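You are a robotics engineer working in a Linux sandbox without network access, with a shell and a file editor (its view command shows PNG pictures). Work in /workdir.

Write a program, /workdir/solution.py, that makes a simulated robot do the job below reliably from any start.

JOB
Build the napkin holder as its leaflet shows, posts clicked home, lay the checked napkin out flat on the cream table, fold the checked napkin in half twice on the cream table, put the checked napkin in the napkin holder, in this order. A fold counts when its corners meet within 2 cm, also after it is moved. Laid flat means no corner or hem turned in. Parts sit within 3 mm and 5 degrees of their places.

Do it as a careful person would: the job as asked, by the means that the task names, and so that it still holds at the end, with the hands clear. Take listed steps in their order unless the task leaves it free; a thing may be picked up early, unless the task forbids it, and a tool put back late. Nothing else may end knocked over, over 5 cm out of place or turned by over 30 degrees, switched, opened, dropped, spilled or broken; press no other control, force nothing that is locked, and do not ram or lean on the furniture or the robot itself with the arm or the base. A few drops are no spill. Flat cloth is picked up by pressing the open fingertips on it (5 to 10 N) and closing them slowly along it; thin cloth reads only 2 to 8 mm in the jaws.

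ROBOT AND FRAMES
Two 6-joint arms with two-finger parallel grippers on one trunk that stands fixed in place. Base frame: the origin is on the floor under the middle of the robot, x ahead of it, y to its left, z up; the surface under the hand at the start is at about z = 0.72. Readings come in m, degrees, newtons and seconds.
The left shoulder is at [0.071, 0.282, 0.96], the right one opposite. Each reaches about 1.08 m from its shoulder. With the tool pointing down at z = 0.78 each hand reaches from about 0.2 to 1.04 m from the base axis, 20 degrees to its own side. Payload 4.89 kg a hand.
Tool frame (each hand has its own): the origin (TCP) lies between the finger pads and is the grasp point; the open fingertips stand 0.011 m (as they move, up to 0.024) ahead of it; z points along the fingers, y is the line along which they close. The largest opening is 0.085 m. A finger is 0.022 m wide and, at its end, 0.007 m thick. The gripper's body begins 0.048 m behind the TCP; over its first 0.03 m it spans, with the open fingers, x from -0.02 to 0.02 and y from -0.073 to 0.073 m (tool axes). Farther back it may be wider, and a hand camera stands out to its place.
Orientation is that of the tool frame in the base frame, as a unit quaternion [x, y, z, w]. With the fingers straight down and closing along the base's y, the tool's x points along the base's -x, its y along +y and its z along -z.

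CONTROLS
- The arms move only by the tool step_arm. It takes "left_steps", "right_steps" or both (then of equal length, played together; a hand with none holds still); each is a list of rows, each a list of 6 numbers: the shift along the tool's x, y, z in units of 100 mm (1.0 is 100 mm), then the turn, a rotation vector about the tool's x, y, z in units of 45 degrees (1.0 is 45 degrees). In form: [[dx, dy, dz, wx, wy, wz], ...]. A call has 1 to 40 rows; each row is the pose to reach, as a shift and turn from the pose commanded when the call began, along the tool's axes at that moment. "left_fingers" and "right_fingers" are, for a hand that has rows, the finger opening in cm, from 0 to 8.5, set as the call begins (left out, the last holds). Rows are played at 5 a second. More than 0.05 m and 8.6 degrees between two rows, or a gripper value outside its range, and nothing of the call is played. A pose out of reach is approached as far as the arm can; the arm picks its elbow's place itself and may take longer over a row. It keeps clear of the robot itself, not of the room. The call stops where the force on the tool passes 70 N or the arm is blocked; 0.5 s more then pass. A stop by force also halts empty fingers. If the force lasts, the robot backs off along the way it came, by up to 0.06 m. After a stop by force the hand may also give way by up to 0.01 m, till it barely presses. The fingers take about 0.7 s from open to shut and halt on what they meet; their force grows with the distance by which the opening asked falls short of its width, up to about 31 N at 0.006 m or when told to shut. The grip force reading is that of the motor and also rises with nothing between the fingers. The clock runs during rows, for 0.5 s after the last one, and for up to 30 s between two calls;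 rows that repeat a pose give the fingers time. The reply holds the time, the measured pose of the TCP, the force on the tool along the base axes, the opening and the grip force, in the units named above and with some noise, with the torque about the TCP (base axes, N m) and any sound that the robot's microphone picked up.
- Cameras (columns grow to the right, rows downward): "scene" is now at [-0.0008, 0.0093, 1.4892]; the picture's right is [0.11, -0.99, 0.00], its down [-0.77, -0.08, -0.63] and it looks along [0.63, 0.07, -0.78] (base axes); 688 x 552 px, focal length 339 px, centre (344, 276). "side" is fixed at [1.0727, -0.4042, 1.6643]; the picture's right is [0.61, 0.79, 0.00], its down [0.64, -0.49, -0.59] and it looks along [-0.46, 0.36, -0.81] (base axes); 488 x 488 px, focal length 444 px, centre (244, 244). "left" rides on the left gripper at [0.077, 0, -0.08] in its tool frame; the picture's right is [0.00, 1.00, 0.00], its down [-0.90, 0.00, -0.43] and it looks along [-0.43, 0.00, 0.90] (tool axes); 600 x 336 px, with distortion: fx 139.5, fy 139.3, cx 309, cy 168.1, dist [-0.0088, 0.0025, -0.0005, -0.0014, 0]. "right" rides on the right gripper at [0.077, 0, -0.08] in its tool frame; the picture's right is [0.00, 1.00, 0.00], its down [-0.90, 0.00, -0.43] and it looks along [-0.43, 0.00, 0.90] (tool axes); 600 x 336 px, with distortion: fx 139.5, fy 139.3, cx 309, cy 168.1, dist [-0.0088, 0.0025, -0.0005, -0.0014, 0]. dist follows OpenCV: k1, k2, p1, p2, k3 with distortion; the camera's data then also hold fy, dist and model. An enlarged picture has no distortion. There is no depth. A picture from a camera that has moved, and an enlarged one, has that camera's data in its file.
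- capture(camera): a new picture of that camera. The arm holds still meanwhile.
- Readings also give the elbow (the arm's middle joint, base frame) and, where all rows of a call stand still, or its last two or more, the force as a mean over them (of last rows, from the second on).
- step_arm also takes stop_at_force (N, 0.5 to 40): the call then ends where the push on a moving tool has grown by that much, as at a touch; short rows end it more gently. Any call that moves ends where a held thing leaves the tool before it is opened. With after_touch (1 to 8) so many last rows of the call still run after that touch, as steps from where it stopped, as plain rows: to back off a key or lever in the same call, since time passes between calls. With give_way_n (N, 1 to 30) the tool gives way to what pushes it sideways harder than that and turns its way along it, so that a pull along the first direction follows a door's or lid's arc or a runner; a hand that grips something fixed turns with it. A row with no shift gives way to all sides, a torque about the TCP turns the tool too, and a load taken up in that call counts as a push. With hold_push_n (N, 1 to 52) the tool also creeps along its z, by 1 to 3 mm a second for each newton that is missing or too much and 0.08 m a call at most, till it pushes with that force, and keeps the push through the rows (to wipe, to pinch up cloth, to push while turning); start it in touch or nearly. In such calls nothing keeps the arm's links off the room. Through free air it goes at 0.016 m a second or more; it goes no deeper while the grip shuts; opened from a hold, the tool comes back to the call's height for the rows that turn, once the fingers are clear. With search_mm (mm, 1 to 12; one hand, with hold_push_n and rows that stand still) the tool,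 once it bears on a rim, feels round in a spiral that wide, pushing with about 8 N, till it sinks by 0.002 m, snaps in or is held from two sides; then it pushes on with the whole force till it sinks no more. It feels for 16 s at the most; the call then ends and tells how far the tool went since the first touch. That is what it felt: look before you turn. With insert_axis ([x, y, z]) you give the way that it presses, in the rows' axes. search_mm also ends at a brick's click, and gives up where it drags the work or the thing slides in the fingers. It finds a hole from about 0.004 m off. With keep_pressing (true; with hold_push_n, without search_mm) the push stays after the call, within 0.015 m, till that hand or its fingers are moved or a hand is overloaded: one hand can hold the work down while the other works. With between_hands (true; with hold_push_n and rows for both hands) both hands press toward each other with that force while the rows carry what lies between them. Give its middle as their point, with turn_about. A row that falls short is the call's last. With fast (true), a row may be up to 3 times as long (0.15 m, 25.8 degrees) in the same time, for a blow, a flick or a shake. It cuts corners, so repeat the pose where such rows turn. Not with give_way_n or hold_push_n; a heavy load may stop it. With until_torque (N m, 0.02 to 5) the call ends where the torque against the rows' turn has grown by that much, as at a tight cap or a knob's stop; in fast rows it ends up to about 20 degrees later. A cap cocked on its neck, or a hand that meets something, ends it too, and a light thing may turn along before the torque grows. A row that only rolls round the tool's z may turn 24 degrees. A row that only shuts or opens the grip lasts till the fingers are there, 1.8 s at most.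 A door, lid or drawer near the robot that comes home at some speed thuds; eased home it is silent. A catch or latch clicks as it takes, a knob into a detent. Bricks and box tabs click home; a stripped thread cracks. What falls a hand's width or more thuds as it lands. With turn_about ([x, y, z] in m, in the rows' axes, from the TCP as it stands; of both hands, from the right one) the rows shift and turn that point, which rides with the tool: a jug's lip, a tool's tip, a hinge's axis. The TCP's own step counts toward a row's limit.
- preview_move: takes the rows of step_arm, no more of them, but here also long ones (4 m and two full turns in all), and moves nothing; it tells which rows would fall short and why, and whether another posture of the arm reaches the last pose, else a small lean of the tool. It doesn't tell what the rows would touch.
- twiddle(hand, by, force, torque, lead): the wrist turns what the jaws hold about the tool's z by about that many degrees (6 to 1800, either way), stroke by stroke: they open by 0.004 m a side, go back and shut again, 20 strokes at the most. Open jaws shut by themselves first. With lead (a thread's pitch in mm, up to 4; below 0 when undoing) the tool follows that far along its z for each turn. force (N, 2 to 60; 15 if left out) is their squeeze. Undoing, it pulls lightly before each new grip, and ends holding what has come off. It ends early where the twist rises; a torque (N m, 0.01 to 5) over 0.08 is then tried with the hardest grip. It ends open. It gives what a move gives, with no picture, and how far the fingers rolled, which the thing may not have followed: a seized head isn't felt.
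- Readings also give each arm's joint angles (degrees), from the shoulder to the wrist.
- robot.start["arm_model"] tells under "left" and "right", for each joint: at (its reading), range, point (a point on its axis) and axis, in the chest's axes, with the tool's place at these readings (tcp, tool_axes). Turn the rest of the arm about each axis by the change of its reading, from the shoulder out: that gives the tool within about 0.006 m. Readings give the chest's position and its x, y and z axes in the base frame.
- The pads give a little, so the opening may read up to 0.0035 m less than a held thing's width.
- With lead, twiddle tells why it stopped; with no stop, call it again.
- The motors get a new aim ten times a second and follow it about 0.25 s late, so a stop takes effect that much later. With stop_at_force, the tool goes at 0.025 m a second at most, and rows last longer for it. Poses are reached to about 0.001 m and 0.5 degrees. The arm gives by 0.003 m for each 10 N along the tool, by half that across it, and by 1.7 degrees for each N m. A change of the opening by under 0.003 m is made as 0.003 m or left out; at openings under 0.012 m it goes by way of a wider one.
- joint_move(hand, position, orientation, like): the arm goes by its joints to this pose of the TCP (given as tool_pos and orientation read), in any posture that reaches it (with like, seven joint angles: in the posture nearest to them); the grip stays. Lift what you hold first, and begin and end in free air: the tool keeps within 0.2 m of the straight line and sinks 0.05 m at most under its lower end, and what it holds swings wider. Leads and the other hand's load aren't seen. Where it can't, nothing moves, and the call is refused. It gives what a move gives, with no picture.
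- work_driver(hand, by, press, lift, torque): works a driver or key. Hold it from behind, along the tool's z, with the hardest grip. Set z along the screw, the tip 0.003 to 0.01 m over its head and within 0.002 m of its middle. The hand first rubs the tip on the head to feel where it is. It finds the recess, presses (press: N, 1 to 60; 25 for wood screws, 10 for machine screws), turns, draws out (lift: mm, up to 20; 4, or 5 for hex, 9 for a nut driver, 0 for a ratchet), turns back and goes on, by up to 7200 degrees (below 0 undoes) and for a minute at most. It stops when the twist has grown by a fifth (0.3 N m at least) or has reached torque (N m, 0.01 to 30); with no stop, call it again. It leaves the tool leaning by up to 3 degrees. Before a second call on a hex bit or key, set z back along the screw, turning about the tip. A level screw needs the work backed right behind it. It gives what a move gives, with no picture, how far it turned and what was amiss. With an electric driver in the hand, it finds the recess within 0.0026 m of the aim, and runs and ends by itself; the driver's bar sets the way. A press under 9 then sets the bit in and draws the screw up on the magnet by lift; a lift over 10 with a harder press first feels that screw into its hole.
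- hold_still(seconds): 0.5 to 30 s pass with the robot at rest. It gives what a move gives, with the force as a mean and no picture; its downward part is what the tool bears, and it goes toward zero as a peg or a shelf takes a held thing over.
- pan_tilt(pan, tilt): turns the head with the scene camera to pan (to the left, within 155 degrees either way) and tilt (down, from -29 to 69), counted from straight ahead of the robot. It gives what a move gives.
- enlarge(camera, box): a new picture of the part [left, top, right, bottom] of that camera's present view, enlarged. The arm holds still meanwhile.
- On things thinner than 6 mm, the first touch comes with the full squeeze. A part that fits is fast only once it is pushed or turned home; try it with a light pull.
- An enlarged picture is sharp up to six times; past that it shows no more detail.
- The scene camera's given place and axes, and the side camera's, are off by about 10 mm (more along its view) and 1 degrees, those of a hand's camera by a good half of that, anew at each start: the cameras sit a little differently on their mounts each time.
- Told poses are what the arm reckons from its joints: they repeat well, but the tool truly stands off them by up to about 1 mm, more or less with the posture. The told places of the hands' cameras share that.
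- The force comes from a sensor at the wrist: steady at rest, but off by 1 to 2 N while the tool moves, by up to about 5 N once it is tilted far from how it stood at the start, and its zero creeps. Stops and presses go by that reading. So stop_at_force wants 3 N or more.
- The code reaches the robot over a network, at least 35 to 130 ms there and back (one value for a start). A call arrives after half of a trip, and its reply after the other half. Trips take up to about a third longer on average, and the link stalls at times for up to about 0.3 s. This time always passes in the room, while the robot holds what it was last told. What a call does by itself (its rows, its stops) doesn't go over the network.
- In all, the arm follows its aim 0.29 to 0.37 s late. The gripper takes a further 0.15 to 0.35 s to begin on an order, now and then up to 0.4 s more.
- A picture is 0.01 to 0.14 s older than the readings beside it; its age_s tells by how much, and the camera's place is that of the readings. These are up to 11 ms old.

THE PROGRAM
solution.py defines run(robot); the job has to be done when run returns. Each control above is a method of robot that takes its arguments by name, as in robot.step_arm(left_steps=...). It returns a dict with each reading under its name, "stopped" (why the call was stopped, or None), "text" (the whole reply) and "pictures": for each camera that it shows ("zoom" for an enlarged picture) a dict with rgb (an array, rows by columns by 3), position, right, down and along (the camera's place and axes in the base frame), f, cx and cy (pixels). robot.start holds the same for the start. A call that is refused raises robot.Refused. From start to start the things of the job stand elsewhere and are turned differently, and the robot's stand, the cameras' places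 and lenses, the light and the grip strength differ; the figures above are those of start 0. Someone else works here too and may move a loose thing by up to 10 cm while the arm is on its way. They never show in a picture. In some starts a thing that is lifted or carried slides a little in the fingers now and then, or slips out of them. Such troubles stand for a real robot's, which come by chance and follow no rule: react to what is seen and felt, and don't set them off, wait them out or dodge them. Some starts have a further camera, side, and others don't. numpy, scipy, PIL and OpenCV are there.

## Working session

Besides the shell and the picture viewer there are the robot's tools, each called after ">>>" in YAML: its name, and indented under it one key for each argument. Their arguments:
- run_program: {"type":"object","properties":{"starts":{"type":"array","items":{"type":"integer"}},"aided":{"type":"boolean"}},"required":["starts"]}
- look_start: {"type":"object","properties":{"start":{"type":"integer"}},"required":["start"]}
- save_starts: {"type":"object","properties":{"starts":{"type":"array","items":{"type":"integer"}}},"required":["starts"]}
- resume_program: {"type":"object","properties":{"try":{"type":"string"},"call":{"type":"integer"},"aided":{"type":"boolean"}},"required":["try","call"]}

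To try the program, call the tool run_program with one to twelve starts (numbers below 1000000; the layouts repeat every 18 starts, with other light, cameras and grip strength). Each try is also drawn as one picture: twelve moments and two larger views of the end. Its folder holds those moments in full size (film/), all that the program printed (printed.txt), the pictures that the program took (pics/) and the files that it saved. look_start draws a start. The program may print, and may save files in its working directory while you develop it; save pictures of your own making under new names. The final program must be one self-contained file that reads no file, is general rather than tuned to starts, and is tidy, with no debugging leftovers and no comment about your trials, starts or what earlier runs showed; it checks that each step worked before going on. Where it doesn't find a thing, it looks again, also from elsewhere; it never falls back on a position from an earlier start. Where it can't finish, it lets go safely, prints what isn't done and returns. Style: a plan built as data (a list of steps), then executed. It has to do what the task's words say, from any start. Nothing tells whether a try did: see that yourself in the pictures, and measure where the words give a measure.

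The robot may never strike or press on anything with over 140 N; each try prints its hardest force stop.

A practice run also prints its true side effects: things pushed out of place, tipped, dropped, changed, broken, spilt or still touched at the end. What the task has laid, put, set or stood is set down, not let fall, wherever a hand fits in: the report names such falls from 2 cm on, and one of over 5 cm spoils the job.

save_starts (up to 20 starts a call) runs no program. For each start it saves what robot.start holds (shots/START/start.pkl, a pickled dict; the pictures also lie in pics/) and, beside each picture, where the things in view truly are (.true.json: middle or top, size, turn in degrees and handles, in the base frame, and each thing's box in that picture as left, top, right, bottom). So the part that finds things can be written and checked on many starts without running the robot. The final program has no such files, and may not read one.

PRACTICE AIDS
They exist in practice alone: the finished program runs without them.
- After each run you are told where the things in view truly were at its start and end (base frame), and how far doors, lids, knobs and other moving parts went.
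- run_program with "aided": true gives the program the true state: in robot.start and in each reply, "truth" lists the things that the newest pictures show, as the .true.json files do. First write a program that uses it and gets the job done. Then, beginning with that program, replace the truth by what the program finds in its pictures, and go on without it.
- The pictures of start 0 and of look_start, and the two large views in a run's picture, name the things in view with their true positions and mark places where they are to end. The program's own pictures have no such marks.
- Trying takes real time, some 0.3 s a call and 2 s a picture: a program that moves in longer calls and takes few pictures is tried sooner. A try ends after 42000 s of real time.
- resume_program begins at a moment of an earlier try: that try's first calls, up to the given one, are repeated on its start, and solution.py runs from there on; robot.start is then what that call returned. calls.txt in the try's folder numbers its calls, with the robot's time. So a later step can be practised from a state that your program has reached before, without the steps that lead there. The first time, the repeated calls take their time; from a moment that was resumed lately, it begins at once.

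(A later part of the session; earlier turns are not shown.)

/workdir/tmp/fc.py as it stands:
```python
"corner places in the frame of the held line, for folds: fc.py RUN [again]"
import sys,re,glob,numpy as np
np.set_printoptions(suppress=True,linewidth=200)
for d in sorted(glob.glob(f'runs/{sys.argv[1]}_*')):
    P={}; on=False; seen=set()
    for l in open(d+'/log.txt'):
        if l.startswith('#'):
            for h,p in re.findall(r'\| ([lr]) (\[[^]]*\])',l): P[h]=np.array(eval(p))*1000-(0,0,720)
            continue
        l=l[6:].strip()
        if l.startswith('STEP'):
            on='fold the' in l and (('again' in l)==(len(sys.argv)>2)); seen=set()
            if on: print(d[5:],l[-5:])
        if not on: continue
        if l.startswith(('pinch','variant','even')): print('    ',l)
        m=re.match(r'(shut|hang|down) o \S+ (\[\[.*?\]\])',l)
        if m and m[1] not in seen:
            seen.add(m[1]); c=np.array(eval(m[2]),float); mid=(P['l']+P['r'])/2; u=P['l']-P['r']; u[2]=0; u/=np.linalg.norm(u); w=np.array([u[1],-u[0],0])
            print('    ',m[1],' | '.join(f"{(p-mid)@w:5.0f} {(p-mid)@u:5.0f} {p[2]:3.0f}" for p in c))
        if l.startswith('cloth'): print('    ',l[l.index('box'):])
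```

>>> run_program:
  starts: [108,109,110,111,112,113,114,115,116,117,118,119]
  aided: true

```text
start 108: the program ran to its end; ended at 1759 s after 815 calls; force stops 0; side effects: none; picture: runs/064_start108/film.png
truly, at the start (base frame, m): oak slat middle [0.523, 0.045, 0.736], turned -90.0 degrees; oak slat middle [0.489, 0.169, 0.736], turned 90.0 degrees; oak slat middle [0.637, -0.116, 0.736], turned 5.0 degrees; oak slat middle [0.701, -0.163, 0.736], turned 0.0 degrees; grooved post middle [0.59, -0.237, 0.735], turned -113.0 degrees; grooved post middle [0.461, -0.015, 0.735], turned 156.0 degrees; grooved post middle [0.803, -0.245, 0.735], turned -52.0 degrees; grooved post middle [0.522, -0.323, 0.735], turned 99.0 degrees; checked napkin middle [0.646, 0.419, 0.742], its own corners [[0.589, 0.449, 0.721], [0.632, 0.322, 0.725], [0.679, 0.314, 0.747], [0.668, 0.551, 0.721]], 24% lying open; cream table top [0.785, -0.27, 0.72], turned -90.0 degrees; napkin holder top [0.671, 0.046, 0.732], turned 89.0 degrees; napkin holder leaflet middle [0.974, -0.224, 0.853], turned -97.0 degrees; napkin holder middle [0.671, 0.046, 0.73], turned 89.0 degrees
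truly, at the end (base frame, m): oak slat middle [0.645, -0.102, 0.76], turned 179.0 degrees; oak slat middle [0.644, -0.323, 0.76], turned 179.0 degrees; oak slat middle [0.535, -0.212, 0.76], turned -91.0 degrees; oak slat middle [0.754, -0.215, 0.76], turned 89.0 degrees; grooved post middle [0.756, -0.104, 0.756], turned -90.0 degrees; grooved post middle [0.536, -0.101, 0.756], turned 180.0 degrees; grooved post middle [0.753, -0.324, 0.756], turned -89.0 degrees; grooved post middle [0.533, -0.321, 0.756], turned 178.0 degrees; checked napkin middle [0.654, -0.203, 0.737], its own corners [[0.595, -0.119, 0.735], [0.574, -0.152, 0.75], [0.59, -0.103, 0.733], [0.562, -0.13, 0.733]], 27% lying open; cream table top [0.785, -0.27, 0.72], turned -90.0 degrees; napkin holder top [0.644, -0.213, 0.732], turned 89.0 degrees; brass hinge middle [0.572, 0.86, 0.769], turned -90.0 degrees; brass hinge middle [0.572, 0.94, 0.769], turned -90.0 degrees
click the near left post home: the part has slipped in or out of the fingers
slide the left slat in: the part does not go in
put the napkin in the holder: the fingers did not catch all the layers
put the napkin in the holder: the fingers did not catch all the layers
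put the napkin in the holder: the fingers did not catch all the layers
put the napkin in the holder: the fingers did not catch all the layers
put the napkin in the holder: the fingers did not catch all the layers
put the napkin in the holder: the fingers did not catch all the layers
Done.

start 109: the program ran to its end; ended at 1850 s after 836 calls; force stops 0; side effects: none; picture: runs/064_start109/film.png
truly, at the start (base frame, m): oak slat middle [0.624, 0.128, 0.736], turned -92.0 degrees; oak slat middle [0.575, 0.074, 0.736], turned 81.0 degrees; oak slat middle [0.854, -0.114, 0.736], turned -4.0 degrees; oak slat middle [0.815, -0.181, 0.736], turned 6.0 degrees; grooved post middle [0.653, -0.322, 0.735], turned -180.0 degrees; grooved post middle [0.756, -0.276, 0.735], turned 151.0 degrees; grooved post middle [0.658, -0.221, 0.735], turned -149.0 degrees; grooved post middle [0.637, -0.134, 0.735], turned 92.0 degrees; checked napkin middle [0.812, 0.461, 0.741], its own corners [[0.74, 0.455, 0.721], [0.833, 0.373, 0.721], [0.902, 0.505, 0.745], [0.774, 0.589, 0.722]], 23% lying open; cream table top [0.885, -0.27, 0.72], turned -90.0 degrees; napkin holder top [0.79, 0.045, 0.732], turned -90.0 degrees; napkin holder middle [0.79, 0.045, 0.73], turned -90.0 degrees; napkin holder leaflet middle [1.089, -0.161, 0.853], turned -85.0 degrees
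truly, at the end (base frame, m): oak slat middle [0.654, -0.124, 0.76], turned 180.0 degrees; oak slat middle [0.654, -0.344, 0.76], turned -180.0 degrees; oak slat middle [0.544, -0.235, 0.76], turned -90.0 degrees; oak slat middle [0.763, -0.235, 0.76], turned -90.0 degrees; grooved post middle [0.544, -0.124, 0.756], turned 180.0 degrees; grooved post middle [0.543, -0.344, 0.756], turned 179.0 degrees; grooved post middle [0.763, -0.344, 0.756], turned -91.0 degrees; grooved post middle [0.764, -0.124, 0.756], turned 179.0 degrees; checked napkin middle [0.659, -0.229, 0.736], its own corners [[0.562, -0.288, 0.736], [0.562, -0.284, 0.738], [0.586, -0.311, 0.733], [0.589, -0.314, 0.741]], 26% lying open; cream table top [0.885, -0.27, 0.72], turned -90.0 degrees; napkin holder top [0.654, -0.234, 0.732], turned -90.0 degrees
click the far left post home: the part is no longer where it was
click the near right post home: the part has slipped in or out of the fingers
put the napkin in the holder: the fingers did not catch all the layers
put the napkin in the holder: the fingers did not catch all the layers
put the napkin in the holder: the fingers did not catch all the layers
put the napkin in the holder: the fingers did not catch all the layers
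put the napkin in the holder: the fingers did not catch all the layers
put the napkin in the holder: the fingers did not catch all the layers
Done.

start 110: the program ran to its end; ended at 1719 s after 782 calls; force stops 0; side effects: none; picture: runs/064_start110/film.png
truly, at the start (base frame, m): oak slat middle [0.673, 0.055, 0.736], turned -97.0 degrees; oak slat middle [0.618, -0.005, 0.736], turned -94.0 degrees; oak slat middle [0.863, -0.12, 0.736], turned 0.0 degrees; oak slat middle [0.962, -0.248, 0.736], turned 127.0 degrees; grooved post middle [0.741, -0.319, 0.735], turned 112.0 degrees; grooved post middle [0.656, -0.28, 0.735], turned -30.0 degrees; grooved post middle [0.768, -0.171, 0.735], turned 94.0 degrees; grooved post middle [0.853, -0.263, 0.735], turned 158.0 degrees; checked napkin middle [0.893, 0.466, 0.739], its own corners [[0.841, 0.461, 0.738], [0.896, 0.364, 0.723], [0.904, 0.504, 0.756], [0.843, 0.587, 0.721]], 22% lying open; cream table top [0.935, -0.27, 0.72], turned -90.0 degrees; napkin holder top [0.84, 0.045, 0.732], turned -90.0 degrees
truly, at the end (base frame, m): oak slat middle [0.701, -0.285, 0.76], turned 1.0 degrees; oak slat middle [0.704, -0.505, 0.76], turned 1.0 degrees; oak slat middle [0.593, -0.396, 0.76], turned -89.0 degrees; oak slat middle [0.813, -0.393, 0.76], turned -89.0 degrees; grooved post middle [0.595, -0.507, 0.756], turned 91.0 degrees; grooved post middle [0.592, -0.287, 0.756], turned -90.0 degrees; grooved post middle [0.811, -0.283, 0.756], turned -178.0 degrees; grooved post middle [0.815, -0.503, 0.756], turned -179.0 degrees; checked napkin middle [0.801, 0.011, 0.723], its own corners [[0.705, -0.161, 0.721], [0.655, 0.118, 0.741], [0.869, 0.185, 0.727], [0.871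, -0.125, 0.723]], 76% lying open; cream table top [0.935, -0.27, 0.72], turned -90.0 degrees; napkin holder top [0.703, -0.395, 0.732], turned -89.0 degrees; napkin holder middle [0.703, -0.395, 0.73], turned -89.0 degrees; napkin holder leaflet middle [1.15, -0.268, 0.853], turned -88.0 degrees
click the near right post home: the part has slipped in or out of the fingers
slide the far slat in: the part has slipped in or out of the fingers
TIME UP

start 111: the program ran to its end; ended at 1600 s after 711 calls; force stops 0; side effects: none; picture: runs/064_start111/film.png
truly, at the start (base frame, m): oak slat middle [0.52, 0.038, 0.736], turned -88.0 degrees; oak slat middle [0.467, -0.039, 0.736], turned -101.0 degrees; oak slat middle [0.723, -0.295, 0.736], turned -153.0 degrees; oak slat middle [0.69, -0.176, 0.736], turned -1.0 degrees; grooved post middle [0.613, -0.126, 0.735], turned -56.0 degrees; grooved post middle [0.586, -0.239, 0.735], turned 72.0 degrees; grooved post middle [0.498, -0.293, 0.735], turned -146.0 degrees; grooved post middle [0.499, -0.213, 0.735], turned 42.0 degrees; checked napkin middle [0.726, 0.488, 0.744], its own corners [[0.679, 0.533, 0.721], [0.729, 0.402, 0.727], [0.807, 0.538, 0.731], [0.717, 0.624, 0.721]], 21% lying open; cream table top [0.785, -0.27, 0.72], turned -90.0 degrees; napkin holder top [0.69, 0.045, 0.732], turned -90.0 degrees; napkin holder leaflet middle [0.936, -0.062, 0.853], turned -89.0 degrees; napkin holder middle [0.69, 0.045, 0.73], turned -90.0 degrees; child t-shirt middle [0.707, -0.7, 0.742], its own corners (two of the hem, then the upper outer ends) [[0.657, -0.723, 0.723], [0.711, -0.694, 0.722], [0.74, -0.762, 0.721], [0.663, -0.585, 0.722]], the middle of its top edge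 [0.752, -0.665, 0.722], 22% lying open
truly, at the end (base frame, m): oak slat middle [0.661, -0.256, 0.76], turned 180.0 degrees; oak slat middle [0.66, -0.477, 0.76], turned 0.0 degrees; oak slat middle [0.771, -0.366, 0.76], turned 90.0 degrees; oak slat middle [0.551, -0.366, 0.76], turned -90.0 degrees; grooved post middle [0.551, -0.476, 0.756], turned 0.0 degrees; grooved post middle [0.551, -0.256, 0.756], turned 180.0 degrees; grooved post middle [0.771, -0.476, 0.756], turned 179.0 degrees; grooved post middle [0.771, -0.256, 0.756], turned -180.0 degrees; checked napkin middle [0.639, 0.055, 0.724], its own corners [[0.803, -0.002, 0.722], [0.796, -0.002, 0.721], [0.484, -0.023, 0.721], [0.498, -0.034, 0.721]], 45% lying open; cream table top [0.785, -0.27, 0.72], turned -90.0 degrees; napkin holder top [0.661, -0.366, 0.732], turned -90.0 degrees; brass hinge middle [0.572, 0.86, 0.769], turned -90.0 degrees; brass hinge middle [0.572, 0.94, 0.769], turned -90.0 degrees
click the far right post home: the right hand did not get there: None
slide the far slat in: the part has slipped in or out of the fingers
fold the napkin in half: the fingers did not catch all the layers
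fold the napkin in half: the napkin does not lie as it should, or not within reach
fold the napkin in half again: the fingers did not catch all the layers
fold the napkin in half again: the fingers did not catch all the layers
fold the napkin in half again: the napkin's middle stripe does not show where it should
fold the napkin in half again: the napkin's middle stripe does not show where it should
fold the napkin in half again: the napkin's middle stripe does not show where it should
fold the napkin in half again: the napkin's middle stripe does not show where it should
fold the napkin in half again: the napkin's middle stripe does not show where it should
fold the napkin in half again: the napkin's middle stripe does not show where it should
fold the napkin in half again: the napkin's middle stripe does not show where it should
fold the napkin in half again: the napkin's middle stripe does not show where it should
Not done: fold the napkin in half again; put the napkin in the holder; take the hands away

start 112: the program ran to its end; ended at 1668 s after 842 calls; force stops 0; side effects: none; picture: runs/064_start112/film.png
truly, at the start (base frame, m): oak slat middle [0.427, -0.317, 0.736], turned -87.0 degrees; oak slat middle [0.388, -0.315, 0.736], turned -93.0 degrees; oak slat middle [0.605, -0.526, 0.736], turned 5.0 degrees; oak slat middle [0.613, -0.565, 0.736], turned 0.0 degrees; grooved post middle [0.5, -0.647, 0.735], turned 38.0 degrees; grooved post middle [0.418, -0.613, 0.735], turned -121.0 degrees; grooved post middle [0.614, -0.704, 0.735], turned 95.0 degrees; grooved post middle [0.608, -0.634, 0.735], turned 73.0 degrees; checked napkin middle [0.578, 0.047, 0.739], its own corners [[0.524, 0.048, 0.728], [0.571, -0.053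, 0.723], [0.582, 0.127, 0.744], [0.543, 0.164, 0.721]], 19% lying open; cream table top [0.685, -0.67, 0.72], turned -90.0 degrees; napkin holder top [0.59, -0.355, 0.732], turned -90.0 degrees; napkin holder middle [0.59, -0.355, 0.73], turned -90.0 degrees
truly, at the end (base frame, m): oak slat middle [0.588, -0.152, 0.76], turned -1.0 degrees; oak slat middle [0.585, -0.373, 0.76], turned -1.0 degrees; oak slat middle [0.477, -0.262, 0.76], turned 89.0 degrees; oak slat middle [0.696, -0.264, 0.76], turned 89.0 degrees; grooved post middle [0.698, -0.153, 0.756], turned 180.0 degrees; grooved post middle [0.476, -0.371, 0.756], turned -90.0 degrees; grooved post middle [0.696, -0.373, 0.756], turned -90.0 degrees; grooved post middle [0.478, -0.151, 0.756], turned 0.0 degrees; checked napkin middle [0.586, -0.254, 0.737], its own corners [[0.501, -0.319, 0.734], [0.53, -0.321, 0.736], [0.484, -0.328, 0.733], [0.51, -0.342, 0.733]], 27% lying open; cream table top [0.685, -0.67, 0.72], turned -90.0 degrees; napkin holder top [0.587, -0.262, 0.732], turned -91.0 degrees; brass hinge middle [0.472, 0.54, 0.769], turned -90.0 degrees; locking peg middle [0.528, 0.54, 0.751], turned -90.0 degrees; shutter rail middle [0.625, 0.54, 0.816], turned -90.0 degrees; brass hinge middle [0.472, 0.46, 0.769], turned -90.0 degrees
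put the napkin in the holder: the fingers did not catch all the layers
put the napkin in the holder: the fingers did not catch all the layers
put the napkin in the holder: the fingers did not catch all the layers
put the napkin in the holder: the fingers did not catch all the layers
put the napkin in the holder: the fingers did not catch all the layers
Done.

start 113: the program ran to its end; ended at 1396 s after 681 calls; force stops 0; side effects: none; picture: runs/064_start113/film.png
truly, at the start (base frame, m): oak slat middle [0.565, 0.049, 0.736], turned 100.0 degrees; oak slat middle [0.513, 0.091, 0.736], turned 92.0 degrees; oak slat middle [0.76, -0.168, 0.736], turned -1.0 degrees; oak slat middle [0.741, -0.333, 0.736], turned 24.0 degrees; grooved post middle [0.692, -0.234, 0.735], turned -124.0 degrees; grooved post middle [0.82, -0.245, 0.735], turned -137.0 degrees; grooved post middle [0.587, -0.37, 0.735], turned 37.0 degrees; grooved post middle [0.621, -0.243, 0.735], turned 160.0 degrees; checked napkin middle [0.696, 0.369, 0.741], its own corners [[0.641, 0.382, 0.738], [0.722, 0.276, 0.722], [0.649, 0.332, 0.761], [0.615, 0.483, 0.721]], 19% lying open; cream table top [0.835, -0.32, 0.72], turned -90.0 degrees; napkin holder top [0.74, -0.005, 0.732], turned -90.0 degrees; napkin holder middle [0.74, -0.005, 0.73], turned -90.0 degrees
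truly, at the end (base frame, m): oak slat middle [0.71, -0.29, 0.76], turned -180.0 degrees; oak slat middle [0.71, -0.511, 0.76], turned -180.0 degrees; oak slat middle [0.6, -0.4, 0.76], turned -90.0 degrees; oak slat middle [0.82, -0.4, 0.76], turned 90.0 degrees; grooved post middle [0.82, -0.51, 0.756], turned -88.0 degrees; grooved post middle [0.6, -0.511, 0.756], turned 90.0 degrees; grooved post middle [0.6, -0.291, 0.756], turned -90.0 degrees; grooved post middle [0.82, -0.29, 0.756], turned -179.0 degrees; checked napkin middle [0.684, 0.144, 0.729], its own corners [[0.761, -0.021, 0.721], [0.767, 0.228, 0.721], [0.678, 0.223, 0.721], [0.652, 0.023, 0.722]], 36% lying open; cream table top [0.835, -0.32, 0.72], turned -90.0 degrees; napkin holder top [0.71, -0.401, 0.732], turned -90.0 degrees; brass hinge middle [0.622, 0.81, 0.769], turned -90.0 degrees; brass hinge middle [0.622, 0.89, 0.769], turned -90.0 degrees
slide the far slat in: the part is no longer where it was
slide the far slat in: the part does not go in
fold the napkin in half: the fingers did not catch all the layers
fold the napkin in half: the napkin does not lie as it should, or not within reach
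fold the napkin in half again: the fingers did not catch all the layers
fold the napkin in half again: the napkin does not lie as it should, or not within reach
TIME UP

start 114: the program ran to its end; ended at 1468 s after 737 calls; force stops 0; side effects: none; picture: runs/064_start114/film.png
truly, at the start (base frame, m): oak slat middle [0.463, -0.109, 0.736], turned -85.0 degrees; oak slat middle [0.417, -0.185, 0.736], turned -86.0 degrees; oak slat middle [0.662, -0.269, 0.736], turned 4.0 degrees; oak slat middle [0.663, -0.315, 0.736], turned 0.0 degrees; grooved post middle [0.491, -0.285, 0.735], turned -89.0 degrees; grooved post middle [0.452, -0.356, 0.735], turned 29.0 degrees; grooved post middle [0.592, -0.437, 0.735], turned -60.0 degrees; grooved post middle [0.675, -0.445, 0.735], turned -15.0 degrees; checked napkin middle [0.677, 0.296, 0.739], its own corners [[0.61, 0.307, 0.721], [0.7, 0.212, 0.721], [0.733, 0.374, 0.738], [0.628, 0.42, 0.721]], 23% lying open; cream table top [0.735, -0.42, 0.72], turned -90.0 degrees; napkin holder top [0.64, -0.105, 0.732], turned -90.0 degrees; napkin holder middle [0.64, -0.105, 0.73], turned -90.0 degrees; napkin holder leaflet middle [0.904, -0.429, 0.853], turned -84.0 degrees
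truly, at the end (base frame, m): oak slat middle [0.615, -0.138, 0.76], turned -1.0 degrees; oak slat middle [0.611, -0.358, 0.76], turned -1.0 degrees; oak slat middle [0.504, -0.246, 0.76], turned -91.0 degrees; oak slat middle [0.723, -0.251, 0.76], turned 89.0 degrees; grooved post middle [0.501, -0.356, 0.756], turned -1.0 degrees; grooved post middle [0.505, -0.136, 0.756], turned 178.0 degrees; grooved post middle [0.725, -0.14, 0.756], turned -91.0 degrees; grooved post middle [0.721, -0.36, 0.756], turned -1.0 degrees; checked napkin middle [0.617, -0.251, 0.737], its own corners [[0.537, -0.343, 0.736], [0.551, -0.339, 0.738], [0.545, -0.328, 0.739], [0.56, -0.329, 0.739]], 25% lying open; cream table top [0.735, -0.42, 0.72], turned -90.0 degrees; napkin holder top [0.613, -0.248, 0.732], turned -91.0 degrees; brass hinge middle [0.522, 0.71, 0.769], turned -90.0 degrees; brass hinge middle [0.522, 0.79, 0.769], turned -90.0 degrees; fittings block middle [0.55, 0.75, 0.74], turned -90.0 degrees; locking peg middle [0.578, 0.71, 0.751], turned -90.0 degrees; locking peg middle [0.578, 0.79, 0.751], turned -90.0 degrees
click the far left post home: the part has slipped in or out of the fingers
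put the napkin in the holder: the fingers did not catch all the layers
put the napkin in the holder: the fingers did not catch all the layers
Done.

start 115: the program ran to its end; ended at 1369 s after 687 calls; force stops 1, the hardest at 70 N; side effects: none; picture: runs/064_start115/film.png
truly, at the start (base frame, m): oak slat middle [0.28, -0.111, 0.736], turned -94.0 degrees; oak slat middle [0.234, -0.118, 0.736], turned 96.0 degrees; oak slat middle [0.431, -0.274, 0.736], turned -1.0 degrees; oak slat middle [0.463, -0.315, 0.736], turned 0.0 degrees; grooved post middle [0.349, -0.465, 0.735], turned 113.0 degrees; grooved post middle [0.281, -0.339, 0.735], turned -110.0 degrees; grooved post middle [0.453, -0.394, 0.735], turned -45.0 degrees; grooved post middle [0.252, -0.271, 0.735], turned 173.0 degrees; checked napkin middle [0.447, 0.315, 0.741], its own corners [[0.399, 0.328, 0.722], [0.473, 0.229, 0.721], [0.461, 0.373, 0.746], [0.404, 0.431, 0.722]], 21% lying open; cream table top [0.535, -0.42, 0.72], turned -90.0 degrees; napkin holder top [0.44, -0.105, 0.732], turned -90.0 degrees; napkin holder leaflet middle [0.684, -0.355, 0.853], turned -91.0 degrees; napkin holder middle [0.44, -0.105, 0.73], turned -90.0 degrees
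truly, at the end (base frame, m): oak slat middle [0.412, -0.21, 0.76], turned 179.0 degrees; oak slat middle [0.3, -0.317, 0.76], turned -91.0 degrees; oak slat middle [0.407, -0.43, 0.76], turned -1.0 degrees; oak slat middle [0.519, -0.322, 0.76], turned 89.0 degrees; grooved post middle [0.522, -0.212, 0.756], turned 179.0 degrees; grooved post middle [0.302, -0.208, 0.756], turned -1.0 degrees; grooved post middle [0.518, -0.432, 0.756], turned 179.0 degrees; grooved post middle [0.298, -0.428, 0.756], turned 89.0 degrees; checked napkin middle [0.565, 0.051, 0.731], its own corners [[0.525, 0.156, 0.721], [0.501, 0.146, 0.721], [0.588, 0.158, 0.721], [0.549, 0.128, 0.736]], 21% lying open; cream table top [0.535, -0.42, 0.72], turned -90.0 degrees; napkin holder top [0.41, -0.32, 0.732], turned -91.0 degrees; child t-shirt middle [0.457, -0.85, 0.742], its own corners (two of the hem, then the upper outer ends) [[0.407, -0.873, 0.723], [0.461, -0.844, 0.722], [0.49, -0.912, 0.721], [0.413, -0.735, 0.722]], the middle of its top edge [0.502, -0.815, 0.722], 22% lying open; napkin holder leaflet middle [0.684, -0.355, 0.853], turned -91.0 degrees; napkin holder middle [0.41, -0.32, 0.73], turned -91.0 degrees
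click the far left post home: the part is no longer where it was
click the far right post home: the part has slipped in or out of the fingers
fold the napkin in half: the fingers did not catch all the layers
fold the napkin in half: the napkin does not lie as it should, or not within reach
fold the napkin in half again: the fingers did not catch all the layers
put the napkin in the holder: the hands did not get there: None
put the napkin in the holder: the napkin does not lie as it should, or not within reach
TIME UP

start 116: the program ran to its end; ended at 1197 s after 604 calls; force stops 0; side effects: none; picture: runs/064_start116/film.png
truly, at the start (base frame, m): oak slat middle [0.535, -0.064, 0.736], turned -90.0 degrees; oak slat middle [0.493, -0.062, 0.736], turned -86.0 degrees; oak slat middle [0.672, -0.224, 0.736], turned 3.0 degrees; oak slat middle [0.727, -0.264, 0.736], turned -1.0 degrees; grooved post middle [0.52, -0.358, 0.735], turned 124.0 degrees; grooved post middle [0.81, -0.308, 0.735], turned -119.0 degrees; grooved post middle [0.513, -0.221, 0.735], turned 125.0 degrees; grooved post middle [0.595, -0.311, 0.735], turned 78.0 degrees; checked napkin middle [0.7, 0.368, 0.74], its own corners [[0.651, 0.406, 0.721], [0.686, 0.28, 0.721], [0.783, 0.413, 0.75], [0.718, 0.492, 0.721]], 21% lying open; cream table top [0.785, -0.37, 0.72], turned -90.0 degrees; napkin holder top [0.69, -0.055, 0.732], turned -90.0 degrees; napkin holder middle [0.69, -0.055, 0.73], turned -90.0 degrees
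truly, at the end (base frame, m): oak slat middle [0.658, -0.264, 0.76], turned 0.0 degrees; oak slat middle [0.659, -0.485, 0.76], turned 0.0 degrees; oak slat middle [0.549, -0.375, 0.76], turned -90.0 degrees; oak slat middle [0.769, -0.373, 0.76], turned 90.0 degrees; grooved post middle [0.55, -0.485, 0.756], turned -179.0 degrees; grooved post middle [0.548, -0.265, 0.756], turned 180.0 degrees; grooved post middle [0.768, -0.264, 0.756], turned 180.0 degrees; grooved post middle [0.77, -0.484, 0.756], turned 180.0 degrees; checked napkin middle [0.658, 0.142, 0.732], its own corners [[0.685, 0.034, 0.721], [0.713, 0.041, 0.721], [0.656, 0.284, 0.723], [0.609, 0.165, 0.721]], 29% lying open; cream table top [0.785, -0.37, 0.72], turned -90.0 degrees; napkin holder top [0.659, -0.375, 0.732], turned -90.0 degrees; brass hinge middle [0.572, 0.76, 0.769], turned -90.0 degrees; brass hinge middle [0.572, 0.84, 0.769], turned -90.0 degrees; locking peg middle [0.628, 0.76, 0.751], turned -90.0 degrees; fittings block middle [0.6, 0.8, 0.74], turned -90.0 degrees; locking peg middle [0.628, 0.84, 0.751], turned -90.0 degrees
fold the napkin in half again: the fingers did not catch all the layers
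fold the napkin in half again: the napkin does not lie as it should, or not within reach
TIME UP

start 117: the program ran to its end; ended at 1344 s after 638 calls; force stops 0; side effects: none; picture: runs/064_start117/film.png
truly, at the start (base frame, m): oak slat middle [0.331, 0.16, 0.736], turned 90.0 degrees; oak slat middle [0.282, 0.166, 0.736], turned -102.0 degrees; oak slat middle [0.518, -0.016, 0.736], turned 4.0 degrees; oak slat middle [0.513, -0.129, 0.736], turned 29.0 degrees; grooved post middle [0.407, -0.273, 0.735], turned 31.0 degrees; grooved post middle [0.356, -0.192, 0.735], turned -154.0 degrees; grooved post middle [0.325, -0.008, 0.735], turned -26.0 degrees; grooved post middle [0.323, -0.083, 0.735], turned 136.0 degrees; checked napkin middle [0.484, 0.549, 0.739], its own corners [[0.437, 0.563, 0.731], [0.495, 0.455, 0.724], [0.521, 0.632, 0.739], [0.471, 0.677, 0.721]], 17% lying open; cream table top [0.585, -0.17, 0.72], turned -90.0 degrees; napkin holder top [0.49, 0.145, 0.732], turned -90.0 degrees; napkin holder leaflet middle [0.784, -0.056, 0.853], turned -81.0 degrees; napkin holder middle [0.49, 0.145, 0.73], turned -90.0 degrees
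truly, at the end (base frame, m): oak slat middle [0.463, -0.19, 0.76], turned 0.0 degrees; oak slat middle [0.462, -0.41, 0.76], turned -180.0 degrees; oak slat middle [0.353, -0.3, 0.76], turned -90.0 degrees; oak slat middle [0.572, -0.299, 0.76], turned 90.0 degrees; grooved post middle [0.572, -0.19, 0.756], turned -180.0 degrees; grooved post middle [0.353, -0.411, 0.756], turned 1.0 degrees; grooved post middle [0.352, -0.191, 0.756], turned -89.0 degrees; grooved post middle [0.573, -0.41, 0.756], turned 90.0 degrees; checked napkin middle [0.479, 0.049, 0.725], its own corners [[0.353, -0.041, 0.723], [0.635, -0.023, 0.727], [0.628, -0.007, 0.722], [0.355, -0.01, 0.73]], 45% lying open; cream table top [0.585, -0.17, 0.72], turned -90.0 degrees; napkin holder top [0.463, -0.3, 0.732], turned -90.0 degrees; brass hinge middle [0.372, 0.96, 0.769], turned -90.0 degrees; shutter rail middle [0.525, 0.96, 0.816], turned -90.0 degrees; locking peg middle [0.428, 0.96, 0.751], turned -90.0 degrees; child t-shirt middle [0.507, -0.6, 0.742], its own corners (two of the hem, then the upper outer ends) [[0.457, -0.623, 0.723], [0.511, -0.594, 0.722], [0.539, -0.662, 0.721], [0.463, -0.485, 0.722]], the middle of its top edge [0.552, -0.565, 0.722], 22% lying open; folded t-shirt middle [0.43, -0.985, 0.751], turned -89.0 degrees
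truly, parts that move: left front window handle turns from 0 (shut) to 90 (open) degrees: 0 at the start, 0 to 0 on the way, 0 at the end
fold the napkin in half again: the fingers did not catch all the layers
fold the napkin in half again: the napkin does not lie as it should, or not within reach
TIME UP

start 118: the program ran to its end; ended at 1515 s after 756 calls; force stops 0; side effects: none; picture: runs/064_start118/film.png
truly, at the start (base frame, m): oak slat middle [0.68, -0.293, 0.736], turned -88.0 degrees; oak slat middle [0.626, -0.261, 0.736], turned -96.0 degrees; oak slat middle [0.819, -0.468, 0.736], turned -6.0 degrees; oak slat middle [0.829, -0.65, 0.736], turned -43.0 degrees; grooved post middle [0.691, -0.556, 0.735], turned -12.0 degrees; grooved post middle [0.809, -0.534, 0.735], turned -86.0 degrees; grooved post middle [0.64, -0.457, 0.735], turned 176.0 degrees; grooved post middle [0.655, -0.703, 0.735], turned 157.0 degrees; checked napkin middle [0.83, 0.104, 0.741], its own corners [[0.788, 0.104, 0.735], [0.884, 0.021, 0.722], [0.775, 0.104, 0.765], [0.743, 0.212, 0.721]], 16% lying open; cream table top [0.935, -0.62, 0.72], turned -90.0 degrees; napkin holder top [0.84, -0.305, 0.732], turned -90.0 degrees
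truly, at the end (base frame, m): oak slat middle [0.705, -0.412, 0.76], turned -91.0 degrees; oak slat middle [0.816, -0.304, 0.76], turned -1.0 degrees; oak slat middle [0.814, -0.524, 0.76], turned -1.0 degrees; oak slat middle [0.925, -0.415, 0.76], turned 89.0 degrees; grooved post middle [0.704, -0.523, 0.756], turned -90.0 degrees; grooved post middle [0.926, -0.305, 0.756], turned 180.0 degrees; grooved post middle [0.924, -0.525, 0.756], turned 179.0 degrees; grooved post middle [0.706, -0.303, 0.756], turned 89.0 degrees; checked napkin middle [0.773, 0.017, 0.721], its own corners [[0.606, 0.179, 0.721], [0.609, -0.152, 0.721], [0.94, -0.136, 0.721], [0.928, 0.178, 0.724]], 97% lying open; cream table top [0.935, -0.62, 0.72], turned -90.0 degrees; napkin holder top [0.815, -0.414, 0.732], turned -91.0 degrees; napkin holder middle [0.815, -0.414, 0.73], turned -91.0 degrees; shutter rail middle [0.875, 0.51, 0.816], turned -90.0 degrees; locking peg middle [0.778, 0.51, 0.751], turned -90.0 degrees; brass hinge middle [0.722, 0.51, 0.769], turned -90.0 degrees; fittings block middle [0.75, 0.55, 0.74], turned -90.0 degrees
click the far right post home: the fingers met something on their way to the part
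slide the left slat in: the part has slipped in or out of the fingers
slide the right slat in: the part has slipped in or out of the fingers
slide the near slat in: the part has slipped in or out of the fingers
slide the far slat in: the part has slipped in or out of the fingers
TIME UP

start 119: the program ran to its end; ended at 1575 s after 750 calls; force stops 0; side effects: none; picture: runs/064_start119/film.png
truly, at the start (base frame, m): oak slat middle [0.658, -0.175, 0.736], turned -89.0 degrees; oak slat middle [0.62, -0.31, 0.736], turned -91.0 degrees; oak slat middle [0.843, -0.386, 0.736], turned 10.0 degrees; oak slat middle [0.838, -0.555, 0.736], turned -152.0 degrees; grooved post middle [0.665, -0.618, 0.735], turned -56.0 degrees; grooved post middle [0.702, -0.53, 0.735], turned 2.0 degrees; grooved post middle [0.791, -0.447, 0.744], turned -85.0 degrees; grooved post middle [0.692, -0.428, 0.735], turned 23.0 degrees; checked napkin middle [0.856, 0.144, 0.743], its own corners [[0.797, 0.176, 0.723], [0.845, 0.055, 0.723], [0.957, 0.051, 0.721], [0.863, 0.279, 0.721]], 25% lying open; cream table top [0.935, -0.52, 0.72], turned -90.0 degrees; napkin holder top [0.84, -0.205, 0.732], turned -90.0 degrees
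truly, at the end (base frame, m): oak slat middle [0.706, -0.078, 0.76], turned -1.0 degrees; oak slat middle [0.704, -0.299, 0.76], turned 0.0 degrees; oak slat middle [0.595, -0.188, 0.76], turned -90.0 degrees; oak slat middle [0.814, -0.19, 0.76], turned 90.0 degrees; grooved post middle [0.814, -0.299, 0.756], turned 179.0 degrees; grooved post middle [0.595, -0.078, 0.756], turned -179.0 degrees; grooved post middle [0.815, -0.079, 0.756], turned 180.0 degrees; grooved post middle [0.594, -0.298, 0.756], turned -90.0 degrees; checked napkin middle [0.713, -0.187, 0.737], its own corners [[0.616, -0.235, 0.738], [0.633, -0.264, 0.733], [0.639, -0.278, 0.735], [0.612, -0.235, 0.733]], 26% lying open; cream table top [0.935, -0.52, 0.72], turned -90.0 degrees; napkin holder top [0.705, -0.189, 0.732], turned -90.0 degrees
click the near left post home: the fingers did not shut on the part
fold the napkin in half again: the fingers did not catch all the layers
put the napkin in the holder: the fingers did not catch all the layers
put the napkin in the holder: the fingers did not catch all the layers
put the napkin in the holder: the fingers did not catch all the layers
put the napkin in the holder: the fingers did not catch all the layers
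put the napkin in the holder: the fingers did not catch all the layers
Done.
```

```bash
cd /workdir && python3 tmp/fc.py 064; for s in 108 109 111 112 113 114 115 116 117 119; do echo == $s; grep -E ">> (STEP (fold|put|lay)|pinch|even|centred|TROUBLE|span)" runs/064_start$s/log.txt | awk '/STEP fold/{f=1} /STEP lay/{f=0} f' | cut -c1-110 | tr '\n' ';' | sed 's/   >> //g; s/TROUBLE the fingers did not catch all the layers/X/g; s/the napkin //g' | cut -c1-1500; echo; done
```

```text
064_start108  2474
     pinch [(0.0019, 31.2), (0.0019, 30.5)]
     even [[8.8, 1.6], [8.2, 1.0]] across [ 0.96 -0.27]
     shut  -142  -162   1 |   139  -165   1 |   133   168   7 |  -127   161  10
     hang    -7  -162  32 |    -2  -163  36 |    18   166  41 |   -14   159  49
     down  -159  -160   8 |  -153  -165  10 |  -149   170   1 |  -141   165  12
     box=0.340x0.165 open=0.48 top=0.742  d=[8, 335, 15, 324, 330, 329] z=[7, 10, 1, 12]
064_start109  2703
     pinch [(0.0022, 31.7), (0.0019, 31.8)]
     even [[6.7, 1.5], [7.7, 2.1]] across [0.03 1.  ]
     shut   141   158   2 |  -138   158   6 |  -135  -174   2 |   138  -176   3
     hang     8   162  46 |    -4   160  46 |     0  -169  44 |     6  -170  41
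     down   155   159   4 |   152   158   1 |   149  -175   1 |   153  -175   8
     box=0.341x0.166 open=0.48 top=0.742  d=[4, 333, 9, 333, 333, 333] z=[4, 1, 1, 8]
064_start111  2412
     pinch [(0.01, 27.9), (0.0019, 27.5)]
     even [[12.1, 10.6], [1.8, 6.6]] across [ 0.01 -1.  ]
     shut  -137  -177   1 |   139  -163   5 |   140   167   1 |  -152   159   1
064_start111  2532
     box=0.335x0.327 gap=0.049 open=0.89 top=0.747  d=[282, 325, 328, 329, 452, 441] z=[1, 4, 1, 1]
064_start111  2635
     pinch [(0.0019, 27.8), (0.0019, 27.6)]
     even [[-0.2, 7.8], [1.5, 5.9]] across [-0.01 -1.  ]
     shut  -140  -169   1 |   138  -161   5 |   139   171   1 |  -137   166   1
     hang     0  -168  35 |    13  -160  36 |    13   170  41 |     8   163  36
     down  -149  -176   2 |  -149  -168   1 |  -148   166   1 |  -155   160   1
     box=0.339x0.168 open=0.5 top=0.733  d=[8, 334, 9, 336, 342, 328] z=[2, 1, 1, 1]
064_start112  3229
     pinch [(0.0021, 36.0), (0.0021, 35.8)]
     even [[-0.1, 9.4], [11.5, 9.2]] across [0.06 1.  ]
     shut  -152  -164   8 |   133  -173   1 |   139   164   1 |  -140   170   1
     hang   -15  -172  53 |    12  -166  45 |    14   165  42 |    -5   161  36
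     down   144  -174   1 |   150  -169   2 |   152   167   3 |   154   162   3
     box=0.340x0.168 open=0.49 top=0.745  d=[7, 336, 5, 336, 341, 331] z=[1, 2, 3, 3]
064_start113  1912
     pinch [(0.002, 32.7), (0.0, 26.6)]
     even [[-0.1, 7.3], [16.0, 16.6]] across [ 0.08 -1.  ]
     shut   148  -159   1 |   134   172   1 |  -136   172   4 |  -147  -162   1
064_start113  2071
     box=0.338x0.305 gap=0.036 open=0.88 top=0.74  d=[325, 300, 335, 288, 442, 443] z=[1, 4, 4, 1]
064_start113  2286
     pinch [(0.002, 33.3), (0.002, 32.5)]
     even [[0.7, 7.6], [2.0, 7.7]] across [ 0.04 -1.  ]
     shut   136  -168   1 |   141   164   2 |  -139   166   3 |  -136  -170   1
     hang    -1  -162  38 |    -3   168  45 |   -10   170  49 |    -4  -162  35
     down   152  -165   1 |   151   168   1 |   141   171   1 |   153  -163   1
     box=0.343x0.166 open=0.48 top=0.738  d=[333, 10, 334, 2, 336, 331] z=[1, 1, 1, 1]
064_start114  3236
     pinch [(0.002, 43.0), (0.0016, 42.2)]
     even [[0.3, 8.8], [0.9, 6.7]] across [ 0.1 -1. ]
     shut  -133  -176   1 |   133  -165   5 |   135   164  13 |  -138   156   1
     hang   -13  -169  46 |     2  -164  43 |    17   163  42 |     3   155  44
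     down  -142  -182   1 |  -137  -176   1 |  -149   156   1 |  -153   150   1
     box=0.342x0.164 open=0.48 top=0.742  d=[8, 332, 8, 331, 338, 325] z=[2, 1, 1, 1]
064_start115  1935
     pinch [(0.002, 40.6), (0.0088, 34.5)]
     even [[2.7, 7.0], [15.0, 11.6]] across [ 0.1  -0.99]
     shut   133   179   1 |   156  -155   1 |  -137  -154  10 |  -128   169  16
064_start115  2100
     box=0.337x0.308 gap=0.043 open=0.88 top=0.741  d=[335, 302, 316, 285, 434, 443] z=[1, 2, 10, 15]
064_start115  2264
     pinch [(0.0016, 36.4), (0.0016, 40.5)]
     even [[7.1, 3.1], [8.5, 0.8]] across [-0.99 -0.13]
     shut   137  -170   1 |  -141  -164   1 |  -134   167   9 |   136   156  16
     hang    -3  -168  38 |   -11  -184  42 |   -11   135   4 |    18   149  34
     down   152  -167   4 |   145  -187   2 |   186   142   1 |   153   158  17
     box=0.348x0.182 open=0.52 top=0.737  d=[20, 330, 40, 324, 310, 344] z=[4, 2, 1, 17]
064_start116  2281
     pinch [(0.0019, 41.9), (0.0019, 41.8)]
     even [[9.5, -1.5], [6.5, 1.5]] across [0.13 0.99]
     shut   138   169   1 |  -136   169   3 |  -135  -161   4 |   140  -167   2
     hang     3   169  41 |   -24   165  43 |   -12  -159  45 |    10  -165  39
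     down  -147   170   6 |  -148   171   8 |  -150  -160   5 |  -150  -165   1
     box=0.338x0.166 open=0.48 top=0.741  d=[2, 331, 6, 335, 330, 336] z=[6, 8, 5, 1]
064_start117  2942
     pinch [(0.0021, 23.1), (0.0021, 22.3)]
     even [[16.2, 15.0], [16.2, 5.8]] across [-0.2  -0.98]
     shut  -156   161   3 |  -142  -169   8 |   136  -167   1 |   141   164   9
     hang   -11   154   4 |    -8  -174  31 |    10  -169  44 |     9   157  33
     down  -183   160   3 |  -162  -173   6 |  -144  -167   1 |  -153   166   1
     box=0.340x0.176 open=0.53 top=0.732  d=[333, 20, 332, 32, 328, 339] z=[4, 6, 1, 1]
064_start119  2011
     pinch [(0.002, 25.8), (0.002, 25.7)]
     even [[8.6, -0.2], [4.6, 9.8]] across [-1.    0.01]
     shut   145  -164   1 |   133   165   1 |  -139   169   1 |  -128  -156  11
     hang    12  -163  29 |     9   163  34 |    -5   167  33 |   -15  -152  43
     down  -155  -168   3 |  -155   164   2 |  -156   166   4 |  -143  -156  14
     box=0.338x0.164 open=0.47 top=0.742  d=[331, 4, 322, 20, 334, 319] z=[3, 2, 4, 14]
== 108
STEP fold in half 2474;centred left 0.003130787431739866;centred right 0.0017072514638162505;pinch [(0.0019, 31.2), (0.0019, 30.5)];even [[8.8, 1.6], [8.2, 1.0]] across [ 0.96 -0.27];span 0.27 0.284;STEP fold in half again 2660;centred left 0.0030503297904395953;centred right 0.0023130269817398866;pinch [(0.0029, 30.1), (0.0024, 30.4)];even [[8.8, 1.1], [14.5, 10.3]] across [ 1.   -0.04];span 0.114 0.119;STEP put in the holder 2845;pinch [(0.0029, 19.8), (0.008, 21.8)];X;STEP put in the holder 3049;pinch [(0.0045, 27.6), (0.004, 20.5)];X;STEP put in the holder 3230;pinch [(0.0091, 30.4), (0.0032, 30.8)];X;STEP put in the holder 3392;pinch [(0.0091, 28.7), (0.0029, 23.5)];X;STEP put in the holder 3539;pinch [(0.0056, 24.8),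 (0.0029, 21.9)];X;STEP put in the holder 3722;pinch [(0.0104, 28.0), (0.0029, 22.1)];X;STEP put in the holder 3881;pinch [(0.0032, 22.5), (0.0032, 19.6)];

== 109
STEP fold in half 2703;centred left 0.003708695642833177;centred right 0.0008712471838082356;pinch [(0.0022, 31.7), (0.0019, 31.8)];even [[6.7, 1.5], [7.7, 2.1]] across [0.03 1.  ];span 0.271 0.285;STEP fold in half again 2898;centred left -0.0025393345770686813;centred right -0.00088509197336445;pinch [(0.003, 31.9), (0.003, 31.8)];even [[5.9, 7.6], [1.9, 7.9]] across [ 1. -0.];span 0.115 0.117;STEP put in the holder 3231;pinch [(0.0085, 11.3), (0.0056, 27.4)];X;STEP put in the holder 3572;pinch [(0.0033, 32.2), (0.0063, 17.5)];X;STEP put in the holder 3880;pinch [(0.0033, 31.4), (0.007, 12.1)];X;STEP put in the holder 4174;pinch [(0.0033, 24.4), (0.0059, 26.4)];X;STEP put in the holder 4363;pinch [(0.0037, 24.2), (0.007, 12.7)];X;STEP put in the holder 4595;pinch [(0.0033, 31.8), (0.0078, 7.9)];X;STEP put in the holder 4876;pinch [(0.0033, 25.7), (0.003, 31.9)];

== 111
STEP fold in half 2412;centred left -0.0009562534032323597;centred right -0.0012969230382906065;pinch [(0.01, 27.9), (0.0019, 27.5)];even [[12.1, 10.6], [1.8, 6.6]] across [ 0.01 -1.  ];X;STEP fold in half 2532;TROUBLE does not lie as it should, or not within reach;STEP fold in half 2635;centred left -0.001331435891058664;centred right -0.0015217015286966558;pinch [(0.0019, 27.8), (0.0019, 27.6)];even [[-0.2, 7.8], [1.5, 5.9]] across [-0.01 -1.  ];span 0.273 0.28;STEP fold in half again 2782;centred left -0.0008077073763379597;centred right 0.001967241719598781;pinch [(0.0056, 27.6), (0.003, 27.8)];even [[4.2, 16.5], [5.8, 9.0]] across [1. 0.];X;STEP fold in half again 2889;centred left 0.01645265492232673;centred right 0.006115013975316053;pinch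 [(0.0041, 27.7), (0.0022, 28.0)];even [[None, None], [5.0, 6.4]] across [1.   0.04];X;STEP fold in half again 3034;centred left None;TROUBLE the napkin's middle stripe does not show where it should;STEP fold in half again 3068;centred left None;TROUBLE the napkin's middle stripe does not show where it should;STEP fold in half again 3102;centred left None;TROUBLE the napkin's middle stripe does not show where it should;STEP fold in half again 3137;centred left None;TROUBLE the napkin's middle stripe does not show where it should;STEP fold in half again 3172;centred left None;TROUBLE the napkin's middle stripe does not show where it should;STEP fold in half again 3206;centred left None;TROUBLE the napkin's middle stripe does not show w

== 112
STEP fold in half 3229;centred left -0.0018141368104659214;centred right -0.0023692253055573034;pinch [(0.0021, 36.0), (0.0021, 35.8)];even [[-0.1, 9.4], [11.5, 9.2]] across [0.06 1.  ];span 0.271 0.283;STEP fold in half again 3396;centred left 0.001783490257265494;centred right 0.0015377419138417948;pinch [(0.0029, 35.4), (0.0029, 35.6)];even [[7.8, 15.4], [9.8, 1.4]] across [1.   0.02];span 0.121 0.126;STEP put in the holder 3592;pinch [(0.0031, 36.1), (0.0088, 34.9)];X;STEP put in the holder 3786;pinch [(0.0083, 27.5), (0.0029, 35.7)];X;STEP put in the holder 3941;pinch [(0.0023, 35.3), (0.0091, 36.0)];X;STEP put in the holder 4110;pinch [(0.0023, 26.1), (0.0021, 36.2)];X;STEP put in the holder 4233;pinch [(0.0029, 25.7), (0.0021, 32.6)];X;STEP put in the holder 4411;pinch [(0.0023, 35.6), (0.0039, 29.4)];

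== 113
STEP fold in half 1912;centred left -0.002065487446148018;centred right -0.004048951107065156;pinch [(0.002, 32.7), (0.0, 26.6)];even [[-0.1, 7.3], [16.0, 16.6]] across [ 0.08 -1.  ];X;STEP fold in half 2071;TROUBLE does not lie as it should, or not within reach;STEP fold in half 2286;centred left -0.0007891823357910283;centred right -0.004346098278192834;pinch [(0.002, 33.3), (0.002, 32.5)];even [[0.7, 7.6], [2.0, 7.7]] across [ 0.04 -1.  ];span 0.27 0.28;STEP fold in half again 2468;centred left 0.002947974780493924;centred right 0.001295255673805729;pinch [(0.0035, 32.9), (0.002, 32.7)];even [[10.1, 1.4], [8.4, 2.5]] across [1. 0.];X;STEP fold in half again 2618;TROUBLE does not lie as it should, or not within reach;

== 114
STEP fold in half 3236;centred left -0.001299903926597627;centred right -0.0005836804294485906;pinch [(0.002, 43.0), (0.0016, 42.2)];even [[0.3, 8.8], [0.9, 6.7]] across [ 0.1 -1. ];span 0.271 0.279;STEP fold in half again 3410;centred left -0.004495514144836499;centred right -0.002343859001835201;pinch [(0.0023, 42.7), (0.0023, 43.3)];even [[None, 14.8], [7.4, 13.8]] across [1. 0.];span 0.114 0.117;STEP put in the holder 3562;pinch [(0.0059, 26.8), (0.0032, 38.4)];X;STEP put in the holder 3744;pinch [(0.0029, 28.0), (0.0068, 15.7)];X;STEP put in the holder 4046;pinch [(0.0023, 42.6), (0.0043, 34.8)];

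== 115
STEP fold in half 1935;centred left -0.002944604391957993;centred right -0.007026412591911792;pinch [(0.002, 40.6), (0.0088, 34.5)];even [[2.7, 7.0], [15.0, 11.6]] across [ 0.1  -0.99];X;STEP fold in half 2100;TROUBLE does not lie as it should, or not within reach;STEP fold in half 2264;centred left 0.0009836930966713783;centred right 0.0016408039303260607;pinch [(0.0016, 36.4), (0.0016, 40.5)];even [[7.1, 3.1], [8.5, 0.8]] across [-0.99 -0.13];span 0.272 0.285;STEP fold in half again 2463;centred left -0.011846111704123021;centred right -0.004175920515611448;pinch [(0.002, 40.3), (0.002, 41.2)];even [[13.0, -6.6], [16.2, 7.6]] across [ 0.99 -0.12];X;STEP fold in half again 2590;centred left -0.009883021110627731;centred right -0.0009555729005432662;pinch [(0.0027, 41.1), (0.0024, 40.7)];even [[-10.7, -16.8], [6.6, 0.9]] across [ 0.99 -0.1 ];span 0.125 0.129;STEP put in the holder 2766;pinch [(0.0032, 33.2), (0.0027, 40.4)];TROUBLE the hands did not get there: None;STEP put in the holder 3154;TROUBLE does not lie as it should, or not within reach;

== 116
STEP fold in half 2281;centred left 0.003837572123638154;centred right -0.00023207255834696748;pinch [(0.0019, 41.9), (0.0019, 41.8)];even [[9.5, -1.5], [6.5, 1.5]] across [0.13 0.99];span 0.271 0.279;STEP fold in half again 2457;centred left -0.004684598562512289;centred right -0.004225741266400392;pinch [(0.0024, 41.6), (0.0019, 41.1)];even [[2.9, 8.3], [9.9, 15.4]] across [ 1.   -0.01];X;STEP fold in half again 2597;TROUBLE does not lie as it should, or not within reach;

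== 117
STEP fold in half 2942;centred left 0.00014016451497603308;centred right 0.0007021190356143646;pinch [(0.0021, 23.1), (0.0021, 22.3)];even [[16.2, 15.0], [16.2, 5.8]] across [-0.2  -0.98];span 0.272 0.287;STEP fold in half again 3135;centred left 0.0025752936802425014;centred right 0.00424384135510822;pinch [(0.0028, 23.1), (0.0085, 20.2)];even [[8.0, 8.8], [10.1, 4.2]] across [1.   0.04];X;STEP fold in half again 3263;TROUBLE does not lie as it should, or not within reach;

== 119
STEP fold in half 2011;centred left 0.0025917153225460793;centred right -0.0016008447092613523;pinch [(0.002, 25.8), (0.002, 25.7)];even [[8.6, -0.2], [4.6, 9.8]] across [-1.    0.01];span 0.271 0.277;STEP fold in half again 2208;centred left -0.00154874119603874;centred right -0.0033187564346682306;pinch [(0.0099, 24.8), (0.0031, 25.7)];even [[4.9, None], [-1.0, 8.0]] across [1. 0.];X;STEP fold in half again 2452;centred left -0.002118221065315232;centred right 0.007523001458104066;pinch [(0.0027, 25.8), (0.0037, 25.1)];even [[-6.1, None], [-0.4, 7.4]] across [1.   0.01];span 0.124 0.128;STEP put in the holder 2667;pinch [(0.0037, 26.0), (0.0068, 23.3)];X;STEP put in the holder 2870;pinch [(0.0099, 25.0), (0.0041, 20.7)];X;STEP put in the holder 3055;pinch [(0.0112, 26.0), (0.0048, 25.4)];X;STEP put in the holder 3225;pinch [(0.0037, 25.7), (0.0061, 4.0)];X;STEP put in the holder 3536;pinch [(0.0054, 2.8), (0.0044, 24.4)];X;STEP put in the holder 3816;pinch [(0.0037, 18.3), (0.0027, 16.2)];
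```

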